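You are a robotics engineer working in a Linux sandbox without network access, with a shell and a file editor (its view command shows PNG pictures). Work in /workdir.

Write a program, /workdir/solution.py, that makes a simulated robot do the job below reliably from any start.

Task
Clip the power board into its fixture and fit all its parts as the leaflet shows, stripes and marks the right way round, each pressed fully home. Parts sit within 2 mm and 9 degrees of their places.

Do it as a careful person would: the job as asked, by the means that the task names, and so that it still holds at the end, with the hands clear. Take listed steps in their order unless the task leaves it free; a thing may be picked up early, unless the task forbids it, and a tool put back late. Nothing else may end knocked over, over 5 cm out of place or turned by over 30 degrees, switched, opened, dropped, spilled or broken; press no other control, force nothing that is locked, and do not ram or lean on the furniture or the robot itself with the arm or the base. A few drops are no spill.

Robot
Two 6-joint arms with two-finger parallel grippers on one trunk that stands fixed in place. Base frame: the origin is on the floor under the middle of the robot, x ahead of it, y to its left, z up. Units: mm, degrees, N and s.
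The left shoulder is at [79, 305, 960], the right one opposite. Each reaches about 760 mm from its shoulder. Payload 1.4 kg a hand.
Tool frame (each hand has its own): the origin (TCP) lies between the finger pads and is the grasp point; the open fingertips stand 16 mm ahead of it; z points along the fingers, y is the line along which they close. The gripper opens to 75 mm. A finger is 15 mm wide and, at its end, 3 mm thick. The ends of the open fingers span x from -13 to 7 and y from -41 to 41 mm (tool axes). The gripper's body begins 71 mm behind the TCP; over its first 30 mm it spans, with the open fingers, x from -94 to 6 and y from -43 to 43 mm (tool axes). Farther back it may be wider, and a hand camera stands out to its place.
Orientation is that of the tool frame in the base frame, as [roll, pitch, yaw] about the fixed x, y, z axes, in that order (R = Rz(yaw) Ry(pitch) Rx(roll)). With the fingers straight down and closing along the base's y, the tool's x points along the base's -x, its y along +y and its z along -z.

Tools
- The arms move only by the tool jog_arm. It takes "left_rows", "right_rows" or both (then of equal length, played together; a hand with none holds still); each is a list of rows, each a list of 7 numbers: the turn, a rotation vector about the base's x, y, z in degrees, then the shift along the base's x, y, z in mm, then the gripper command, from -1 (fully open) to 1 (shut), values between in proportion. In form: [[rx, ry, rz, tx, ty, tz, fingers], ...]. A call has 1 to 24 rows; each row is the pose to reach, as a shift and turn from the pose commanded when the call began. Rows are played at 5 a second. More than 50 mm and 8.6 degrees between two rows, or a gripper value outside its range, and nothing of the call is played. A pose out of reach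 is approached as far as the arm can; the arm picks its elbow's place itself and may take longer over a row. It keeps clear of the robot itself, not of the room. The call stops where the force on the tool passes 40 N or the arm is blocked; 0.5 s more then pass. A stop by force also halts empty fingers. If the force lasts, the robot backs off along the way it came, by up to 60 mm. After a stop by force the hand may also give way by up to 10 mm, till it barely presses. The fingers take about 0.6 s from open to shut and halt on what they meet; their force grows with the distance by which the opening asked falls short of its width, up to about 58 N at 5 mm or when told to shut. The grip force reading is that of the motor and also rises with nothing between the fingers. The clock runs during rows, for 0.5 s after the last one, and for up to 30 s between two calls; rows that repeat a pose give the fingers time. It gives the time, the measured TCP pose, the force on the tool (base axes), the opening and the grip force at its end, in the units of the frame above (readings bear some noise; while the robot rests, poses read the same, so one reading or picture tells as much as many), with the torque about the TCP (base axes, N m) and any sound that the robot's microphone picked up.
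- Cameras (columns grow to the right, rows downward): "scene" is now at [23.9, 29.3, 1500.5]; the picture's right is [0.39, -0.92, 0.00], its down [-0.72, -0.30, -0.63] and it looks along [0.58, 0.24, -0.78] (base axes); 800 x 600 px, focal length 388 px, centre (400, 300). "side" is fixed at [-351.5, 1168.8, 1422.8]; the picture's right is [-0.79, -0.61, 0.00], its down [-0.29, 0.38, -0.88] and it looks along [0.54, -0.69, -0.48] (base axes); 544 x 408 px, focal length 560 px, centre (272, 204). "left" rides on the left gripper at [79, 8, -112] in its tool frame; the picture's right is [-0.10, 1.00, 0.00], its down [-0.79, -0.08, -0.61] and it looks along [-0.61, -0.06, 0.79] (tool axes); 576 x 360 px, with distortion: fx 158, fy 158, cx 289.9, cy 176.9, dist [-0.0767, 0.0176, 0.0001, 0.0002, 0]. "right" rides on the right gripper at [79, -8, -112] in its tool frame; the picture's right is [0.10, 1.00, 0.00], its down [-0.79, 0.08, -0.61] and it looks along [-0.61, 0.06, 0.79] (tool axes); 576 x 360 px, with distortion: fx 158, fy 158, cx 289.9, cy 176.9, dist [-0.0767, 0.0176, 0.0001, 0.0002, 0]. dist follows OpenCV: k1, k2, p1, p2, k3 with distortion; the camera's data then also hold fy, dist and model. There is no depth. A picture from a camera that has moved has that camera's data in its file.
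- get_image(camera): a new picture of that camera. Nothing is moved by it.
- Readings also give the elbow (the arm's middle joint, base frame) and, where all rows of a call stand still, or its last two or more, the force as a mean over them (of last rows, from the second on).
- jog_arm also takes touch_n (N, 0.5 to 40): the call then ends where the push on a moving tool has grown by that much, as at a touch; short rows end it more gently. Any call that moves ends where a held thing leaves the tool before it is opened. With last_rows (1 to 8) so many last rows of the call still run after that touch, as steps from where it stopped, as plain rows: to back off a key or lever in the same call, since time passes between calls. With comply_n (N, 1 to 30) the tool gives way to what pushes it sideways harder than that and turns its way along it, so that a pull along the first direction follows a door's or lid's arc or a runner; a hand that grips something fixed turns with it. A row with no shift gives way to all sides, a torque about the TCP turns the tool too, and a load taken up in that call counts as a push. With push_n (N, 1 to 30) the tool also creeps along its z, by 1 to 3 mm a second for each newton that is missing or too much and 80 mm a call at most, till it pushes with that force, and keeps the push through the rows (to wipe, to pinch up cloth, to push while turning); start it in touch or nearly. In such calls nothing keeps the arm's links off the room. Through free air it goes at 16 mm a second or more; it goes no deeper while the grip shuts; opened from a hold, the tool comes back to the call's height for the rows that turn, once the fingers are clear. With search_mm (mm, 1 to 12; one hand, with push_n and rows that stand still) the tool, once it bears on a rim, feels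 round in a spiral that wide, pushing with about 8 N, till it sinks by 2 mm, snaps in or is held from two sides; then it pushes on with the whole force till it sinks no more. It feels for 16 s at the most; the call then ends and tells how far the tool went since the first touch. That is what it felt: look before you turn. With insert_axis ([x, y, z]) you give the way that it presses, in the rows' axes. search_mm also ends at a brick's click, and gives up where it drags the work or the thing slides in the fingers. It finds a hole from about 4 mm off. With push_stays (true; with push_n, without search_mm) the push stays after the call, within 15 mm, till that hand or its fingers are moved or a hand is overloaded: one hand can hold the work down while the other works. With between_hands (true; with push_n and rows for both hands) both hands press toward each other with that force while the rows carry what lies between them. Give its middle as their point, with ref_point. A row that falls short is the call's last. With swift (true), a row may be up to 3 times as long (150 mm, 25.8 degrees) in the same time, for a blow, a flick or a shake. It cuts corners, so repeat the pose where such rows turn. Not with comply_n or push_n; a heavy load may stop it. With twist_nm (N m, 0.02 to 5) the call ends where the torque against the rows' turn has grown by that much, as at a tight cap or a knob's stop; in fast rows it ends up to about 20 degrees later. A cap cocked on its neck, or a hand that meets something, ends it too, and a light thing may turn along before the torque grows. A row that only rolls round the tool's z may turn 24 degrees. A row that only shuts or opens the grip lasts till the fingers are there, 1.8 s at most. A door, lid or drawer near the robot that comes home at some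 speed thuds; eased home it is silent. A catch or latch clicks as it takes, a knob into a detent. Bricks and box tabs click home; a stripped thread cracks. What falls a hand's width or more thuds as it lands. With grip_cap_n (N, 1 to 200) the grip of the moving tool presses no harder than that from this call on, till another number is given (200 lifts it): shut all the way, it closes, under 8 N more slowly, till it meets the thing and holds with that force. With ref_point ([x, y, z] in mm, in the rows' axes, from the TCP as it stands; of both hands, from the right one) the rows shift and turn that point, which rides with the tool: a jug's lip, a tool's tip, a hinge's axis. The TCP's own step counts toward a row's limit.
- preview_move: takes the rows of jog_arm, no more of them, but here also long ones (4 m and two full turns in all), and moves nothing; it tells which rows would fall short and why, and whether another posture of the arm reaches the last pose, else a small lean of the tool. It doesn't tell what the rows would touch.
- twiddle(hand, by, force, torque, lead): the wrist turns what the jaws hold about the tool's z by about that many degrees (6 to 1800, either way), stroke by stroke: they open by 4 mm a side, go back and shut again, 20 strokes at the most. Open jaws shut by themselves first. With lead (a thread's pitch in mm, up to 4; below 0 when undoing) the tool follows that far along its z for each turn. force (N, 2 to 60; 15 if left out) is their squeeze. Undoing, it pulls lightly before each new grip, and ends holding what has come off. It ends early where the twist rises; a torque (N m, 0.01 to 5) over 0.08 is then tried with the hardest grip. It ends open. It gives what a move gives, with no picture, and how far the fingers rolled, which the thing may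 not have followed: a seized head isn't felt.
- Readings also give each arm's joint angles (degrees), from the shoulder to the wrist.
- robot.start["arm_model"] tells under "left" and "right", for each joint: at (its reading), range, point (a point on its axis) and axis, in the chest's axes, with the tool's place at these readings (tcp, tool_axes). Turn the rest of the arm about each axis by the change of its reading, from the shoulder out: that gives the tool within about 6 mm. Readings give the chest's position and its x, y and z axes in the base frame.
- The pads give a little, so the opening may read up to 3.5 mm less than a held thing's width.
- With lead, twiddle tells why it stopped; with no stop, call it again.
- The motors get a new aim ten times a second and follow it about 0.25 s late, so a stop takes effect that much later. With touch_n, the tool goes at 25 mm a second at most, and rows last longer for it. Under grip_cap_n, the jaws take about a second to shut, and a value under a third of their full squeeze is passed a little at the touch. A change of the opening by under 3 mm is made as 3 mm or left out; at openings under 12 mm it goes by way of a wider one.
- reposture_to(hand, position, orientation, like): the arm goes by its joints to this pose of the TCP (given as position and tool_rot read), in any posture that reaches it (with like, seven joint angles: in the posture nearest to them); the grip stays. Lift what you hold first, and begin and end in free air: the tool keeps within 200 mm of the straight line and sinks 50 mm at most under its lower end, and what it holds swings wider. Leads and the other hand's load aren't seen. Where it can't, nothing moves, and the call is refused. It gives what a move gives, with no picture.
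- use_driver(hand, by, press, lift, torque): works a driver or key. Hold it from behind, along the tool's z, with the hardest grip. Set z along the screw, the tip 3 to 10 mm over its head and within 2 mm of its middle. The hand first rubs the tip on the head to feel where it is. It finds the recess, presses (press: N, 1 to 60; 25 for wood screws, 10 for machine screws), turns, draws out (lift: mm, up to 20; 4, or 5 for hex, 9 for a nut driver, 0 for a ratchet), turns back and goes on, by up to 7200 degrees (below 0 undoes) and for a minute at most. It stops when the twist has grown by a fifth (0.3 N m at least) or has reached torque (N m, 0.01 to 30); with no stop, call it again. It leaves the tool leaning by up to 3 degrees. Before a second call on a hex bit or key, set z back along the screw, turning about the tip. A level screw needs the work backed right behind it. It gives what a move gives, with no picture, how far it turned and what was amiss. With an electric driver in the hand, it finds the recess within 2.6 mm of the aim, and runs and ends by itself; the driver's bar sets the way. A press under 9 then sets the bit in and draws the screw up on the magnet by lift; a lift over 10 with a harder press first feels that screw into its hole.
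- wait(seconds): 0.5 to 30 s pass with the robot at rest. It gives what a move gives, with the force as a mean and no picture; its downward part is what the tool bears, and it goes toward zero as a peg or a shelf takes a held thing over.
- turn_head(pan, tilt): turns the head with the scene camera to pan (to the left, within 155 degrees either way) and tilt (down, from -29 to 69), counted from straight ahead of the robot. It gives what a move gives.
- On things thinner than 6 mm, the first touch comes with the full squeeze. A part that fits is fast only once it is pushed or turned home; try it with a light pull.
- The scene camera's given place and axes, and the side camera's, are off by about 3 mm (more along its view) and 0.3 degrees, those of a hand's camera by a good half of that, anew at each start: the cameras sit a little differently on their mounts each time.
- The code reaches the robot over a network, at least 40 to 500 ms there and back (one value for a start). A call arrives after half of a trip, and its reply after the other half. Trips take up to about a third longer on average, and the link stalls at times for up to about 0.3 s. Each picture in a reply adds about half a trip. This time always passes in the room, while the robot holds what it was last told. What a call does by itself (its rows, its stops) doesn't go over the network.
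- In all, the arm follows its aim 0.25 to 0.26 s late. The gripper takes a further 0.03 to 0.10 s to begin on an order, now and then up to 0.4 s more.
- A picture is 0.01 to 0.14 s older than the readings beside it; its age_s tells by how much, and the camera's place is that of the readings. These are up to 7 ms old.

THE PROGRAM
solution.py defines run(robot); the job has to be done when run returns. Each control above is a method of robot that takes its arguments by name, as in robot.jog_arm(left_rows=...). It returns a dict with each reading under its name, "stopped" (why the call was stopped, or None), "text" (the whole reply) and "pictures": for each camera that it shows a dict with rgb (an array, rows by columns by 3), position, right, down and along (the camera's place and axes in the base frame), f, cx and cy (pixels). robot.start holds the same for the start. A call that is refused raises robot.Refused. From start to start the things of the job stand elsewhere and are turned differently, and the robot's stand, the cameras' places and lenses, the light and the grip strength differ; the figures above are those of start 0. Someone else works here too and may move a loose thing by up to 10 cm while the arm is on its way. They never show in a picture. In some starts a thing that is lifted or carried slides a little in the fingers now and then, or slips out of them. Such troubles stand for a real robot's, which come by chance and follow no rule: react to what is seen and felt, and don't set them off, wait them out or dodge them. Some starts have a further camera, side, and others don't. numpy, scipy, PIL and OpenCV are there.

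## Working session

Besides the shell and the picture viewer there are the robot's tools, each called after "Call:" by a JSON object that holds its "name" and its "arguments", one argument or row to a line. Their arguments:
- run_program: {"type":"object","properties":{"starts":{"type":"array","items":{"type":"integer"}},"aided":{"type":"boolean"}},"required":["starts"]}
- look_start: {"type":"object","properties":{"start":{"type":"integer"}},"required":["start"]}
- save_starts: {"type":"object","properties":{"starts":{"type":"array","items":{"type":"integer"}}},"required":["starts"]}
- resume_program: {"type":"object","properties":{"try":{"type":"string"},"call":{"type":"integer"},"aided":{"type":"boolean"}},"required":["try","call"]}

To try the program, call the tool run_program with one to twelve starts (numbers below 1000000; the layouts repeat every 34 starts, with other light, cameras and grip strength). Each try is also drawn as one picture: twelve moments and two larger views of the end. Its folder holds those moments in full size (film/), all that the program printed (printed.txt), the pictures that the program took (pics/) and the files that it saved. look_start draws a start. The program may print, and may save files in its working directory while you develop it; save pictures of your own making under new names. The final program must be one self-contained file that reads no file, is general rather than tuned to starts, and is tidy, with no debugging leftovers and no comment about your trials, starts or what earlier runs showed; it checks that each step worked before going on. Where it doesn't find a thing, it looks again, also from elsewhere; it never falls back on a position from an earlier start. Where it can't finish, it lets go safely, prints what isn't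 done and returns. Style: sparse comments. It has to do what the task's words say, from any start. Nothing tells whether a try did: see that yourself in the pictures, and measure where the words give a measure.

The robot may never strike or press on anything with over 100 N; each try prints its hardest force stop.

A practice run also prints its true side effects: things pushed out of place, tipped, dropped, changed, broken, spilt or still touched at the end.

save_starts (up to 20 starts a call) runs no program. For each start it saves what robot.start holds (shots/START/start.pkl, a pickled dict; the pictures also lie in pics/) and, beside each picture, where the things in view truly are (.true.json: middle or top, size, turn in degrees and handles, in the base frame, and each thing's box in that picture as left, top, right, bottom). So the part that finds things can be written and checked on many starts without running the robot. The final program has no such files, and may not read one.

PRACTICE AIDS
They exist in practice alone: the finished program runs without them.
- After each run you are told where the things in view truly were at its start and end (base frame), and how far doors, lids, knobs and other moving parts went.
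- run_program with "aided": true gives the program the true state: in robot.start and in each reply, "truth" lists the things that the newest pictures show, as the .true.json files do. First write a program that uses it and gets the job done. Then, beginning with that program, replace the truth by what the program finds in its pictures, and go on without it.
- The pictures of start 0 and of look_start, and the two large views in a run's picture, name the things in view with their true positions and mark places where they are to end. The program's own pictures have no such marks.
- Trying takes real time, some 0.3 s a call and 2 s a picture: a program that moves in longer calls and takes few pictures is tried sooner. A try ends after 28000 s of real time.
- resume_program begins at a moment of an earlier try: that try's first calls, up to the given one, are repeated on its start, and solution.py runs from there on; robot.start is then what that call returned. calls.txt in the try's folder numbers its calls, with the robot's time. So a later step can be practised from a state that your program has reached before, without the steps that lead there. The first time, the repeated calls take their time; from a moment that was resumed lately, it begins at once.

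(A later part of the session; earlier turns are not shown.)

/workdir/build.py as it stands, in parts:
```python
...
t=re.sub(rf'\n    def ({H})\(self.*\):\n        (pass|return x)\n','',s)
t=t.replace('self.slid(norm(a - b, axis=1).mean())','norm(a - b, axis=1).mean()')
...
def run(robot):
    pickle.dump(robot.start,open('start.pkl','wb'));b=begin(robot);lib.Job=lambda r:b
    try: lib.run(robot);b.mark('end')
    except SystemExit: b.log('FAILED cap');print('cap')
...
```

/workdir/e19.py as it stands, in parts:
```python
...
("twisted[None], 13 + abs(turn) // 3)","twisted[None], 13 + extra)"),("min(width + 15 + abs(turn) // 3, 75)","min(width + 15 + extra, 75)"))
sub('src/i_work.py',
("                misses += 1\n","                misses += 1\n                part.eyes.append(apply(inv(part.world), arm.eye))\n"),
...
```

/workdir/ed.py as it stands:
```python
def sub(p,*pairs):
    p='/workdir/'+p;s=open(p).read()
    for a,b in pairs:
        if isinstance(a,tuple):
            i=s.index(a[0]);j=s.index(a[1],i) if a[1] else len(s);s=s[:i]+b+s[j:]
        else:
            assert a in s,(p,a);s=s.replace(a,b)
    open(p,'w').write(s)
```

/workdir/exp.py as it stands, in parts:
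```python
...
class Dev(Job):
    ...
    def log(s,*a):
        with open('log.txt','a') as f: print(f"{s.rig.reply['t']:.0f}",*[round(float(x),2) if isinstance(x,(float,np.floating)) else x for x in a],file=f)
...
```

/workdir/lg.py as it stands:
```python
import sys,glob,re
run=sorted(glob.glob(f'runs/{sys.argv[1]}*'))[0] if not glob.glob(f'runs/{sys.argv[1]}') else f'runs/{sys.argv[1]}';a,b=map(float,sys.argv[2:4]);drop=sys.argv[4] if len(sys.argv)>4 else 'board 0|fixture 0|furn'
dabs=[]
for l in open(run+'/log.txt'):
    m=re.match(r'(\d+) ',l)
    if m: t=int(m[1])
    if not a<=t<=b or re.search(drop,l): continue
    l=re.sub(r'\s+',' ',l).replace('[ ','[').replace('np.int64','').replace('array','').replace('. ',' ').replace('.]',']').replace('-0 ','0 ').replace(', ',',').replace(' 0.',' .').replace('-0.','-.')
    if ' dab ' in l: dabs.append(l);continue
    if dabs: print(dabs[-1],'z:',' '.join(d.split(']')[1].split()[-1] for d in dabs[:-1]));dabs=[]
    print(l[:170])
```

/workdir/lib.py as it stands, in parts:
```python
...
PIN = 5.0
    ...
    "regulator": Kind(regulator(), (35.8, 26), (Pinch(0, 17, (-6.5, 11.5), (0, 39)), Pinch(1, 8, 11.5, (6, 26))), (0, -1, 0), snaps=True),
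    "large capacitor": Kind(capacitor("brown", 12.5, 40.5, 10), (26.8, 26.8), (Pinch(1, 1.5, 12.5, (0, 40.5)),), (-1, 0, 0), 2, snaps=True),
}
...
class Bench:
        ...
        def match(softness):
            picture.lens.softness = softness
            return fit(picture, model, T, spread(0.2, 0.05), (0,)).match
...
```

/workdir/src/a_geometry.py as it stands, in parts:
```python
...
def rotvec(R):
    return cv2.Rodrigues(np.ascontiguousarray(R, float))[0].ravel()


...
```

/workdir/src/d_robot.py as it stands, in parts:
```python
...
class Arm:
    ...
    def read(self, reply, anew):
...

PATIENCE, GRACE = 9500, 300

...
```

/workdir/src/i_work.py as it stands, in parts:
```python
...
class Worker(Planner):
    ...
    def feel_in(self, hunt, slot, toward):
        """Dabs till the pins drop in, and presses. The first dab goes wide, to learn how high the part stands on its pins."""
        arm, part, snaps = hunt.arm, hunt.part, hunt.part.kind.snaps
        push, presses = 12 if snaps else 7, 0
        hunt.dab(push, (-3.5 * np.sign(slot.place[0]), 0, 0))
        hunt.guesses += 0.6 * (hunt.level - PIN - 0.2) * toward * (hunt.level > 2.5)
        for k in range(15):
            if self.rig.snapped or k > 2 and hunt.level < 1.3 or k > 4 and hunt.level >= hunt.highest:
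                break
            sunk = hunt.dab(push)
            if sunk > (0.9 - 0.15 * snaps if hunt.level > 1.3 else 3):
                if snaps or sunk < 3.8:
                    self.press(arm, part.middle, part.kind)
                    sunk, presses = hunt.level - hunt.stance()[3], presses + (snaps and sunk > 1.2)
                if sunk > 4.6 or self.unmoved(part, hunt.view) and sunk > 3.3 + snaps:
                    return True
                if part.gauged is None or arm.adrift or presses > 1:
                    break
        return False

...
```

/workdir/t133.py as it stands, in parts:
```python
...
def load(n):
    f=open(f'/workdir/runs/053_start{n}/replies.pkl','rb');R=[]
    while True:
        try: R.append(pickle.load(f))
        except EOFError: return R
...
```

View /workdir/v/t536.png

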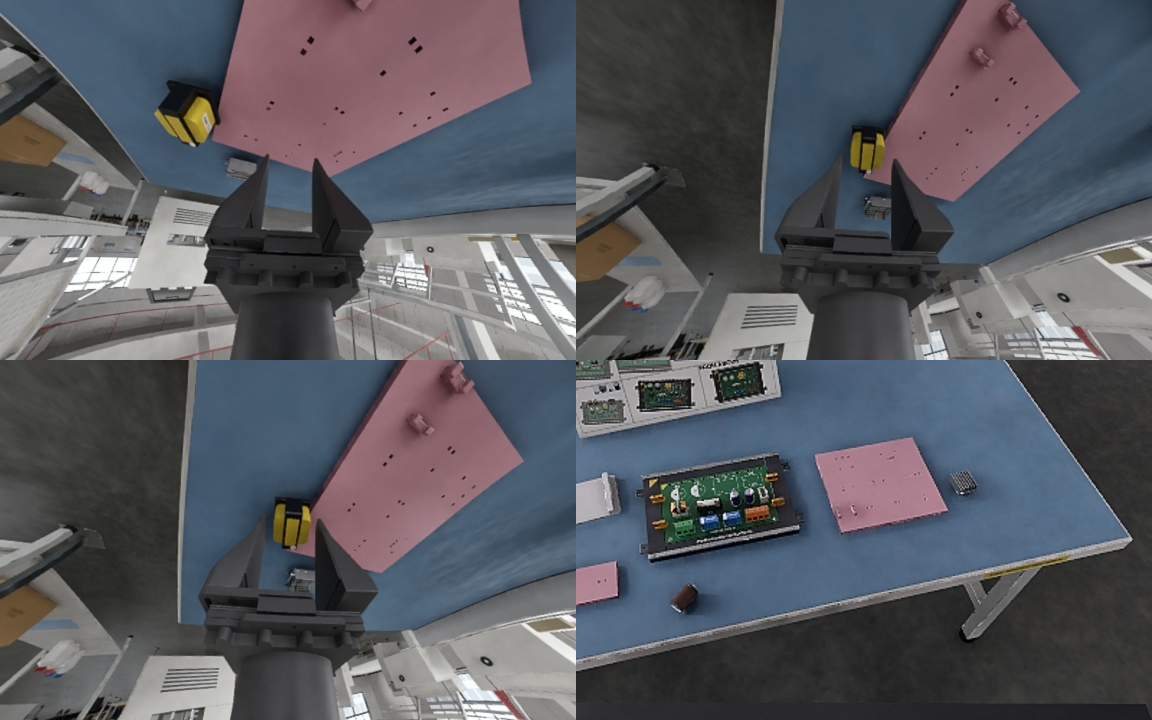

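```bash
cd /workdir; for a in "525 1950 2030" "525 2182 2224" "524 2680 2760"; do set -- $a; python lg.py 053_start$1 $2 $3 'board|fixture 0|furn|plan|dab|press' | cut -c1-100 | sed 's/large cap//'; echo; done; cat > t135.py <<'E'
import re,cv2,numpy as np,os
rows=[]
for n,a,b in ((525,1950,2030),(525,2182,2224),(524,2680,2760),(536,3270,3313)):
    d=f'runs/053_start{n}/';ims=[];last=None
    for l in open(d+'log.txt'):
        if (m:=re.match(r'(\d+) +see (\d+) (\w) large',l)) and a<=int(m[1])<=b and (m[1],m[3])!=last and os.path.exists(f:=d+f'fit{int(m[2]):03d}.jpg'):
            last=m[1],m[3];i=cv2.imread(f);k=min(300/i.shape[1],160/i.shape[0]);i=cv2.resize(i,None,fx=k,fy=k);c=np.zeros((165,305,3),np.uint8);c[:i.shape[0],:i.shape[1]]=i;cv2.putText(c,m[2]+m[3],(2,14),0,.5,(0,255,255));ims.append(c)
    ims=ims[-5:];rows.append(np.hstack(ims+[np.zeros((165,305,3),np.uint8)]*(5-len(ims))))
cv2.imwrite('v/caps.png',np.vstack(rows))
E
python t135.py
```

```text
1954 see 468 l  .88 550 .9 [0 0 0 0 0 -1] 
1954 see 469 r  .89 176 .85 [0 0 0 0 0 0] 
1954 see 470 r  .86 193 .85 [0 0 0 0 0 0] 
1954 gauged [8.7 .7 11.2 4.4 -89.6 4.5] moved [2.9 1.5 .6 .1 -.2 19.1] 
1960 see 472 r  .9 160 .8 
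1960 see 473 r  .91 160 .8 
1960 shift .62 
1960 see 475 l  .98 275 .77 [0 0 0 0 0 0] 
1962 see 477 l  .98 302 .79 [0 0 0 0 0 0] 
1963 see 479 l  .95 287 .81 [0 0 0 0 0 0] 
1966 seize left True 23.7 25 [-.2 -.1 0 -.1 .1 0 ] 
1982 see 481 r  .76 172 .87 [0 -4 -2 -3 -1 -38] 
1982 see 482 l  .92 134 .88 [0 1 0 0 0 0] 
1982 see 483 l  .91 133 .88 [0 1 0 0 0 0] 
1996 see 485 r  .23 -420 .46 [0 0 0 0 0 0] 
1996 see 486 r  .77 379 .83 [9 -3 -3 1 4 4] 
1996 see 487 l  .54 -79 .1 [0 0 0 0 0 0] 
1996 see 488 l  .89 210 .92 [-8 1 -2 0 -6 0] 
1996 see 489 l  .89 209 .92 [-8 1 -2 0 -6 0] 
2011 see 492 r  .69 69 .72 [1 0 1 0 0 0] 
2011 see 493 l  .68 61 .94 [0 0 0 0 0 0] 
2011 see 494 l  .69 71 .94 [0 0 0 0 0 0] 
2011 gauged [5.9 -1.5 43.3 -178.4 21.7 7.9] moved [0 .6 -3 -1.4 -3.3 -33.4] 
2029 see 496 l  .9 200 .77 
2029 see 497 l  .88 176 .75 
2029 shift .85 

2194 weigh 24 [(0,0,209),(12,-5,193),(5,-5,128),(2,-5,127)] 
2194 see 531 r  .59 137 .9 [2 0 6 -1 -4 18] 
2194 weigh 2 [(0,0,147),(1,-20,100)] 
2194 see 532 l  .83 110 .95 [0 0 -1 1 1 1] 
2194 see 533 l  .84 121 .95 [0 0 -1 1 1 1] 
2211 see 536 r  .42 -111 .82 [1 -1 1 1 1 -1] 
2211 see 537 l  .88 114 .86 [0 0 0 0 0 0] 
2211 see 538 l  .93 143 .85 [0 0 0 0 0 0] 
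2211 gauged [4.5 -2.6 39.5 -171.9 48.4 9.8] moved [1.8 -.6 3.7 -.5 -1.3 17.6] 
2223 see 540 l  .9 241 .85 
2223 see 541 l  .9 190 .85 
2223 shift .69 

2681 see 609 r  .83 206 .53 [0 3 -3 5 1 -5] 
2681 see 610 l  .83 99 .77 [1 -2 5 -2 -2 0] 
2681 see 611 l  .84 112 .77 [1 -2 5 -2 -2 0] 
2681 gauged [-4.8 -11.1 9.1 -74.4 -48.8 -94.3] moved [0.4 -.1 .1 .8 -1.8 -110.2] 
2697 see 613 l  .95 206 .84 
2697 see 614 l  .9 164 .84 
2697 shift .74 
2697 see 615 r  .92 222 .76 [0 0 0 -1 1 -1] 
2699 see 616 r  .85 201 .79 [0 0 0 -1 0 0] 
2703 see 617 r  .88 202 .81 [0 0 0 0 0 0] 
2708 seize right True 23.4 25 [-.3 -.3 0 -.1 .1 0 ] 
2723 see 620 l  .6 -85 .78 [0 0 2 -2 -2 4] 
2723 see 621 r  .85 296 .96 [0 0 -1 0 1 0] 
2723 see 622 r  .86 299 .96 [0 0 -1 0 1 0] 
2723 gauged [0.7 -1.4 41.2 -143.2 71.7 41.5] moved [0.7 -.6 -.3 -2.1 -1.4 3.7] 
2733 see 624 r  .84 211 .88 
2733 see 625 r  .77 163 .88 
2733 shift .79 
```

View /workdir/v/caps.png

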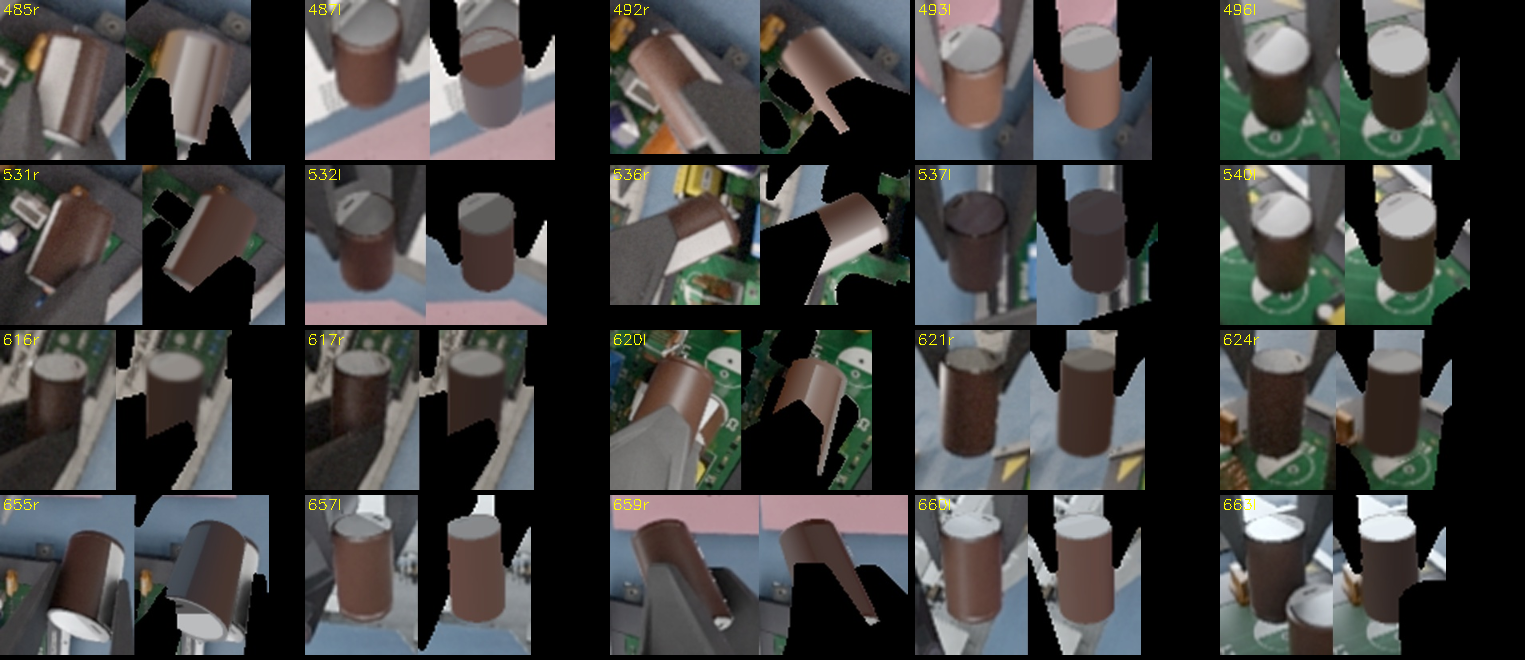

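```bash
cd /workdir; sed -i 's/^PATIENCE, GRACE = 9500, 300/PATIENCE, GRACE = 9700, 300/' src/d_robot.py; python build.py final; cat > chk.py <<'E'
import ast,builtins,symtable,re,sys
src=open('/workdir/solution.py').read();top=symtable.symtable(src,'s','exec')
G={s.get_name() for s in top.get_symbols() if s.is_assigned() or s.is_imported() or s.is_namespace()}
def walk(t):
    for s in t.get_symbols():
        if s.is_global() and s.is_referenced() and s.get_name() not in G and not hasattr(builtins,s.get_name()): print('undefined',s.get_name(),t.get_name())
    for c in t.get_children(): walk(c)
walk(top)
tree=ast.parse(src);names={n.name for n in ast.walk(tree) if isinstance(n,(ast.FunctionDef,ast.ClassDef))}|G
print('unused',[n for n in names if len(re.findall(rf'\b{n}\b',src))<2 and not n.startswith('__') and n!='run'])
stored={n.attr for n in ast.walk(tree) if isinstance(n,ast.Attribute) and isinstance(n.ctx,ast.Store)}|{n.id for n in ast.walk(tree) if isinstance(n,ast.Name) and isinstance(n.ctx,ast.Store)}|names
print('self attrs',{n.attr for n in ast.walk(tree) if isinstance(n,ast.Attribute) and isinstance(n.value,ast.Name) and n.value.id in('self','job','arm','part','view','hunt')}-stored)
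for f in ast.walk(tree):
    if isinstance(f,ast.FunctionDef):
        st={n.id for n in ast.walk(f) if isinstance(n,ast.Name) and isinstance(n.ctx,ast.Store)};ld={n.id for n in ast.walk(f) if isinstance(n,ast.Name) and isinstance(n.ctx,ast.Load)}
        if st-ld-{'_'}: print('unused local',f.name,st-ld-{'_'})
print([l for l in src.split('\n') if '#' in l and not l.startswith('# ---')],re.findall(r'.*(?:open\(|pickle|print\().*',src),len(src.split('\n')))
E
python chk.py; tail -48 solution.py; cat > t136.py <<'E'
import pickle,time,numpy as np,solution as S
start=pickle.load(open('runs/053_start535/start.pkl','rb'))
class R:
    Refused=KeyError
    def __init__(s): s.start=start;s.r=dict(start,text='',stopped=None);s.n=0
    def jog_arm(s,**k):
        s.n+=1
        for h in S.SIDE:
            if h+'_rows' in k:
                r=k[h+'_rows'][-1];s.r[h+'_position']=np.add(s.r[h+'_position'],r[3:6])
                s.r[h+'_tool_rot']=(S.Rotation.from_rotvec(r[:3],degrees=True)*S.Rotation.from_euler('xyz',s.r[h+'_tool_rot'],degrees=True)).as_euler('xyz',degrees=True)
        return dict(s.r)
    def __getattr__(s,k): return lambda **kw: dict(s.r)
S.PATIENCE=0;r=R();S.run(r);print('returned',r.n)
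E
time python t136.py
```

```text
unused ['rotvec']
self attrs set()
['# Typical colour of a face that looks up, and how far a face may depart from it.', '# Sections of a finger: z, the x of its slanted edge, its inner and its outer face.'] ['            print(f"Not done: {name} ({mishap}).")', '                print("Not begun:", ", ".join(later for later, _ in steps[k + 1:-1]))'] 3263
        return self.fixture.T @ SEAT @ (slots + [np.eye(4)])[0]

    def attempt(self, step, tries=10):
        """Does a step, and again after a mishap; gives what kept it from being done, if anything."""
        for k in range(tries):
            try:
                if self.mishap:
                    self.recover()
                if k % 3 == 2:
                    self.let_go()
                step()
                self.mishap = None
                break
            except (Trouble, self.rig.robot.Refused, ValueError, IndexError) as trouble:
                self.mishap = trouble
            if self.rig.overdue:
                break
        return self.mishap

    def stand_clear(self):
        self.let_go()
        for arm in sorted(self.arms.values(), key=lambda arm: -arm.tip[2]):
            self.park(arm)

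    def steps(self):
        yield "find the things", self.get_bearings
        yield "empty the fixture", self.clear_fixture
        yield "lay the board in", self.lay_board
        for pivot in PIVOTS:
            yield "shut a clip", partial(self.shut_clip, pivot)
        yield "look round", self.take_stock
        for slot in SLOTS:
            yield f"fit the {slot.kind}", partial(self.go_on_to, slot)
        yield "see that all parts sit right", self.look_over
        yield "take the hands clear", self.stand_clear


def run(robot):
    job = Job(robot)
    steps = list(job.steps())
    for k, (name, step) in enumerate(steps):
        if mishap := job.attempt(step):
            print(f"Not done: {name} ({mishap}).")
            if job.rig.overdue or not job.mounted or min(job.clips.values()) < 60 and name != "shut a clip":
                print("Not begun:", ", ".join(later for later, _ in steps[k + 1:-1]))
                job.rig.deadline = max(job.rig.deadline, time.time() + GRACE)
                job.attempt(job.stand_clear)
                return
Not done: find the things (the time is up).
Not begun: empty the fixture, lay the board in, shut a clip, shut a clip, shut a clip, shut a clip, look round, fit the header, fit the fuse, fit the choke, fit the small capacitor, fit the small capacitor, fit the relay, fit the relay, fit the four-way terminal, fit the three-way terminal, fit the transformer, fit the regulator, fit the large capacitor, fit the large capacitor, see that all parts sit right
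returned 2
real	0m0.697s
user	0m0.729s
sys	0m0.135s
```

```bash
cd /workdir; grep -n -B1 -A4 "^def rotvec" src/a_geometry.py; D='board 0|fixture 0|furn|weigh|shift|press (17|23|8)|sits True'; python lg.py 053_start523 3934 4160 "$D|see " | cut -c1-150; echo; python lg.py 053_start543 1830 2010 "$D|see " | cut -c1-150; echo; python lg.py 053_start533 1545 1584 "$D|see " | cut -c1-120; echo; python lg.py 053_start523 2400 2600 "$D|see " | cut -c1-150
```

```text
65-
66:def rotvec(R):
67-    return cv2.Rodrigues(np.ascontiguousarray(R, float))[0].ravel()
68-
69-
70-def rotation(v):
3934 == 18 fit the regulator call 1775 cpu 1200 MB 274 
3938 plan regulator 3.46 right ((34),([0 ,9.8,34.3,68.4,-68.4,69.8])) 
3957 seize right True 33.2 34 [-.9 0 0 0 0 -.2] 
3970 gauged [0 9.4 34.9 68.4 -68.7 70 ] moved [-.2 -.7 -1 -.2 .3 -.1] 
3970 plan regulator inf 2.77 None 
4002 seize left True 33.0 34 [1.9 .1 .1 -.1 .2 .3] 
4020 gauged [0.1 1.8 -3.8 21.3 -21.7 87.7] moved [-.1 -.9 2.6 -2.9 .2 .5] 
4020 plan regulator inf 1.38 None 
4035 seize right True 22.2 23 [-.1 .2 .1 -.1 0 -.2] 
4047 gauged [5.3 0 26.9 174.9 1.5 -41.9] moved [-2.8 .1 -1.3 0 1.3 -1 ] 
4047 plan regulator .12 inf None 
4144 dab 16 [1 1.2 0 ] [-1.9 .8 0 2.1] 2.19  z: 2.4 2.5 2.2 2.4 2.1 2.1 2.2 2.1 2.1 2 2.1 2.1 2 2.1 2
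4147 TROUBLE the regulator doesn't go in @go_on_to.fill.fit_part 
4147 == 19 fit the large capacitor call 1911 cpu 1216 MB 274 

1840 gauged [0.9 -7.1 37.5 -110.4 98.9 40.5] moved [0.4 2.1 -.3 1.9 0 -8 ] 
1840 plan large capacitor .11 inf None 
1867 dab 2 [-.1 1.2 .1] [-2.6 -1.3 .1 -7 ] 3.48  z: 3.5
1871 press 27 [5.5 0 16.8] [-32.2 26.2 -20.2] 
1872 press 31 [7.5 -.6 21.9] [-30.9 26.1 -20.4] 
1874 press 35 [6.5 -.2 23.1] [-31.2 25.5 -23.6] 
1875 press 39 [5.5 -.4 26 ] [-30.3 25.3 -25 ] 
1875 !! ['stopped in row 3 (left hand): the arm was blocked (hand on something outside); the commanded pose is now the measured one'] 
1880 press 0 [0.1 3.1 2.8] [-33.1 32.2 -21.6] 
1913 press 27 [2.5 -1.8 15.3] 
1914 press 31 [2.3 -2.4 18.2] 
1915 press 35 [1.5 -1.6 21.1] 
1917 press 39 [2.5 -.8 25.9] 
1918 press 43 [2.6 -.8 28.3] 
1919 press 47 [1.5 -.4 32.8] 
1919 !! ['stopped in row 2 (left hand): the force on the tool passed its limit at 43 N (the readings are from after the stop); the commanded pose is n
1920 press 0 [-3.4 2.5 3.4] 
1953 press 27 [3.3 1.3 18.3] 
1955 press 31 [3.2 1.4 20.8] 
1956 press 35 [3 2.7 25.4] 
1957 press 39 [5.3 3.3 27.3] 
1958 press 43 [6.8 3.6 31.3] 
1958 !! ['stopped in row 3 (right hand): the arm was blocked (hand on something outside); the commanded pose is now the measured one'] 
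1964 press 0 [-.2 -.3 5.6] 
1966 sits False 11 [-7.7 -2 -1.4 -6.1 12.8 .5] 40 
1966 strayed transformer [0.7 3.9 .3 -6.2 4.3 -1 ] 
1966 sits False 9 [-7.7 -2 -1.4 -6.1 12.8 .5] 322 
1977 sits False 11 [-.5 -.2 -8.2 -12.4 -5 .6] 40 
1979 sits False 11 [1.7 .7 -5.4 -2.1 -7.2 .7] 40 
1994 sits False 11 [1 2.5 -3.2 7.4 -.9 -.1] 40 
1996 sits False 11 [1.7 2.4 -4.5 6.4 -2.1 .3] 40 
1996 TROUBLE the large capacitor doesn't sit right @fill.fit_part.insert 
1998 ident 454 [521.7 67.8] large ca 1090 M0.28 m0.68 p0.93 | four-way 536 M0.18 m0.75 p0.72 | choke 328 M0.11 m0.76 p0.48 | 

1549 dab 99 [-.3 0 .3] [-.3 0 .3] True  z: -2.1
1560 press 27 [1.1 .2 18.5] 
1561 press 31 [1.6 -.3 21.5] 
1562 press 35 [2.6 -1 25.7] 
1563 press 39 [3.9 -1.8 28 ] 
1564 press 43 [5 -.6 31.9] 
1565 !! ['stopped in row 2 (left hand): the force on the tool passed its limit at 50 N (the readings are from after the 
1566 press 0 [-1.5 .8 6.8] 
1578 !! ['heard: snap'] 
1581 press 0 [-.1 .4 .3] 
1584 == 10 fit the choke call 724 cpu 487 MB 273 

2434 gauged [4 -.1 24.9 -178.6 0 19.3] moved [-.6 -.1 -.3 -.4 -.4 0 ] 
2434 plan choke .13 inf None 
2464 gauged [6.1 -.3 27.4 -178.2 .5 17.3] moved [-2.7 -.1 -2.4 -.5 1.3 .4] 
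2464 plan choke .13 inf None 
2488 gauged [6.3 -.3 26.7 -178 .9 19.9] moved [0.6 0 .6 .1 -1.7 .2] 
2488 plan choke .12 inf None 
2542 gauged [-7 -.3 19.6 -165.7 -2.1 67.6] moved [22.6 -.6 13.7 -.6 -31.7 -2.1] 
2542 plan choke .28 inf None 
2586 dab 6 [1.8 -1 0 ] [0.5 -.1 0 9 ] 7.2  z: 8.9 8.8 8.9 9.1 8.8
2589 TROUBLE the choke doesn't go in @go_on_to.fill.fit_part 
```

```bash
cd /workdir; python - <<'E'
import glob,re,numpy as np
S=[]
for f in glob.glob('runs/05[03]_*/log.txt'):
    step=''
    for l in open(f):
        if ' == ' in l: step=l.split('call')[0].split(None,3)[-1]
        if (m:=re.match(r'(\d+) +dab (\d+) \[.*?\] \[(.*?)\] ([-\d.]+)',l)) and 'fuse' not in step and 'board' not in step:
            s=float(m[4])-float(m[3].split()[-1])
            if s>4: S.append((round(s,1),f[5:17],m[1],step))
print(len(S),np.percentile([s[0] for s in S],(10,50,90,95)));print(sorted(S)[-6:])
from ed import sub
sub('src/i_work.py',("if snaps or sunk < 3.8:","if sunk < (PIN + 3 if snaps else 3.8):"),("if sunk > 4.6 or self.unmoved","if 4.6 < sunk < PIN + 3 or self.unmoved"))
sub('src/a_geometry.py',("def rotvec(R):\n    return cv2.Rodrigues(np.ascontiguousarray(R, float))[0].ravel()\n\n\n",""))
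E
grep -n "^PIN\b\|, PIN\b.*=\|^PIN," src/*.py; python build.py final; python chk.py; python t136.py | tail -1
```

```text
210 [4.5  5.4  5.61 5.8 ]
[(5.9, '050_start152', '1662', 'fit the choke '), (5.9, '050_start154', '2402', 'fit the regulator '), (6.2, '050_start156', '574', 'fit the header '), (6.4, '050_start165', '1649', 'fit the transformer '), (6.4, '053_start531', '1776', 'fit the relay '), (10.5, '053_start543', '1867', 'fit the large capacitor ')]
src/b_models.py:112:PIN = 5.0
unused []
self attrs set()
['# Typical colour of a face that looks up, and how far a face may depart from it.', '# Sections of a finger: z, the x of its slanted edge, its inner and its outer face.'] ['            print(f"Not done: {name} ({mishap}).")', '                print("Not begun:", ", ".join(later for later, _ in steps[k + 1:-1]))'] 3259
returned 2
```

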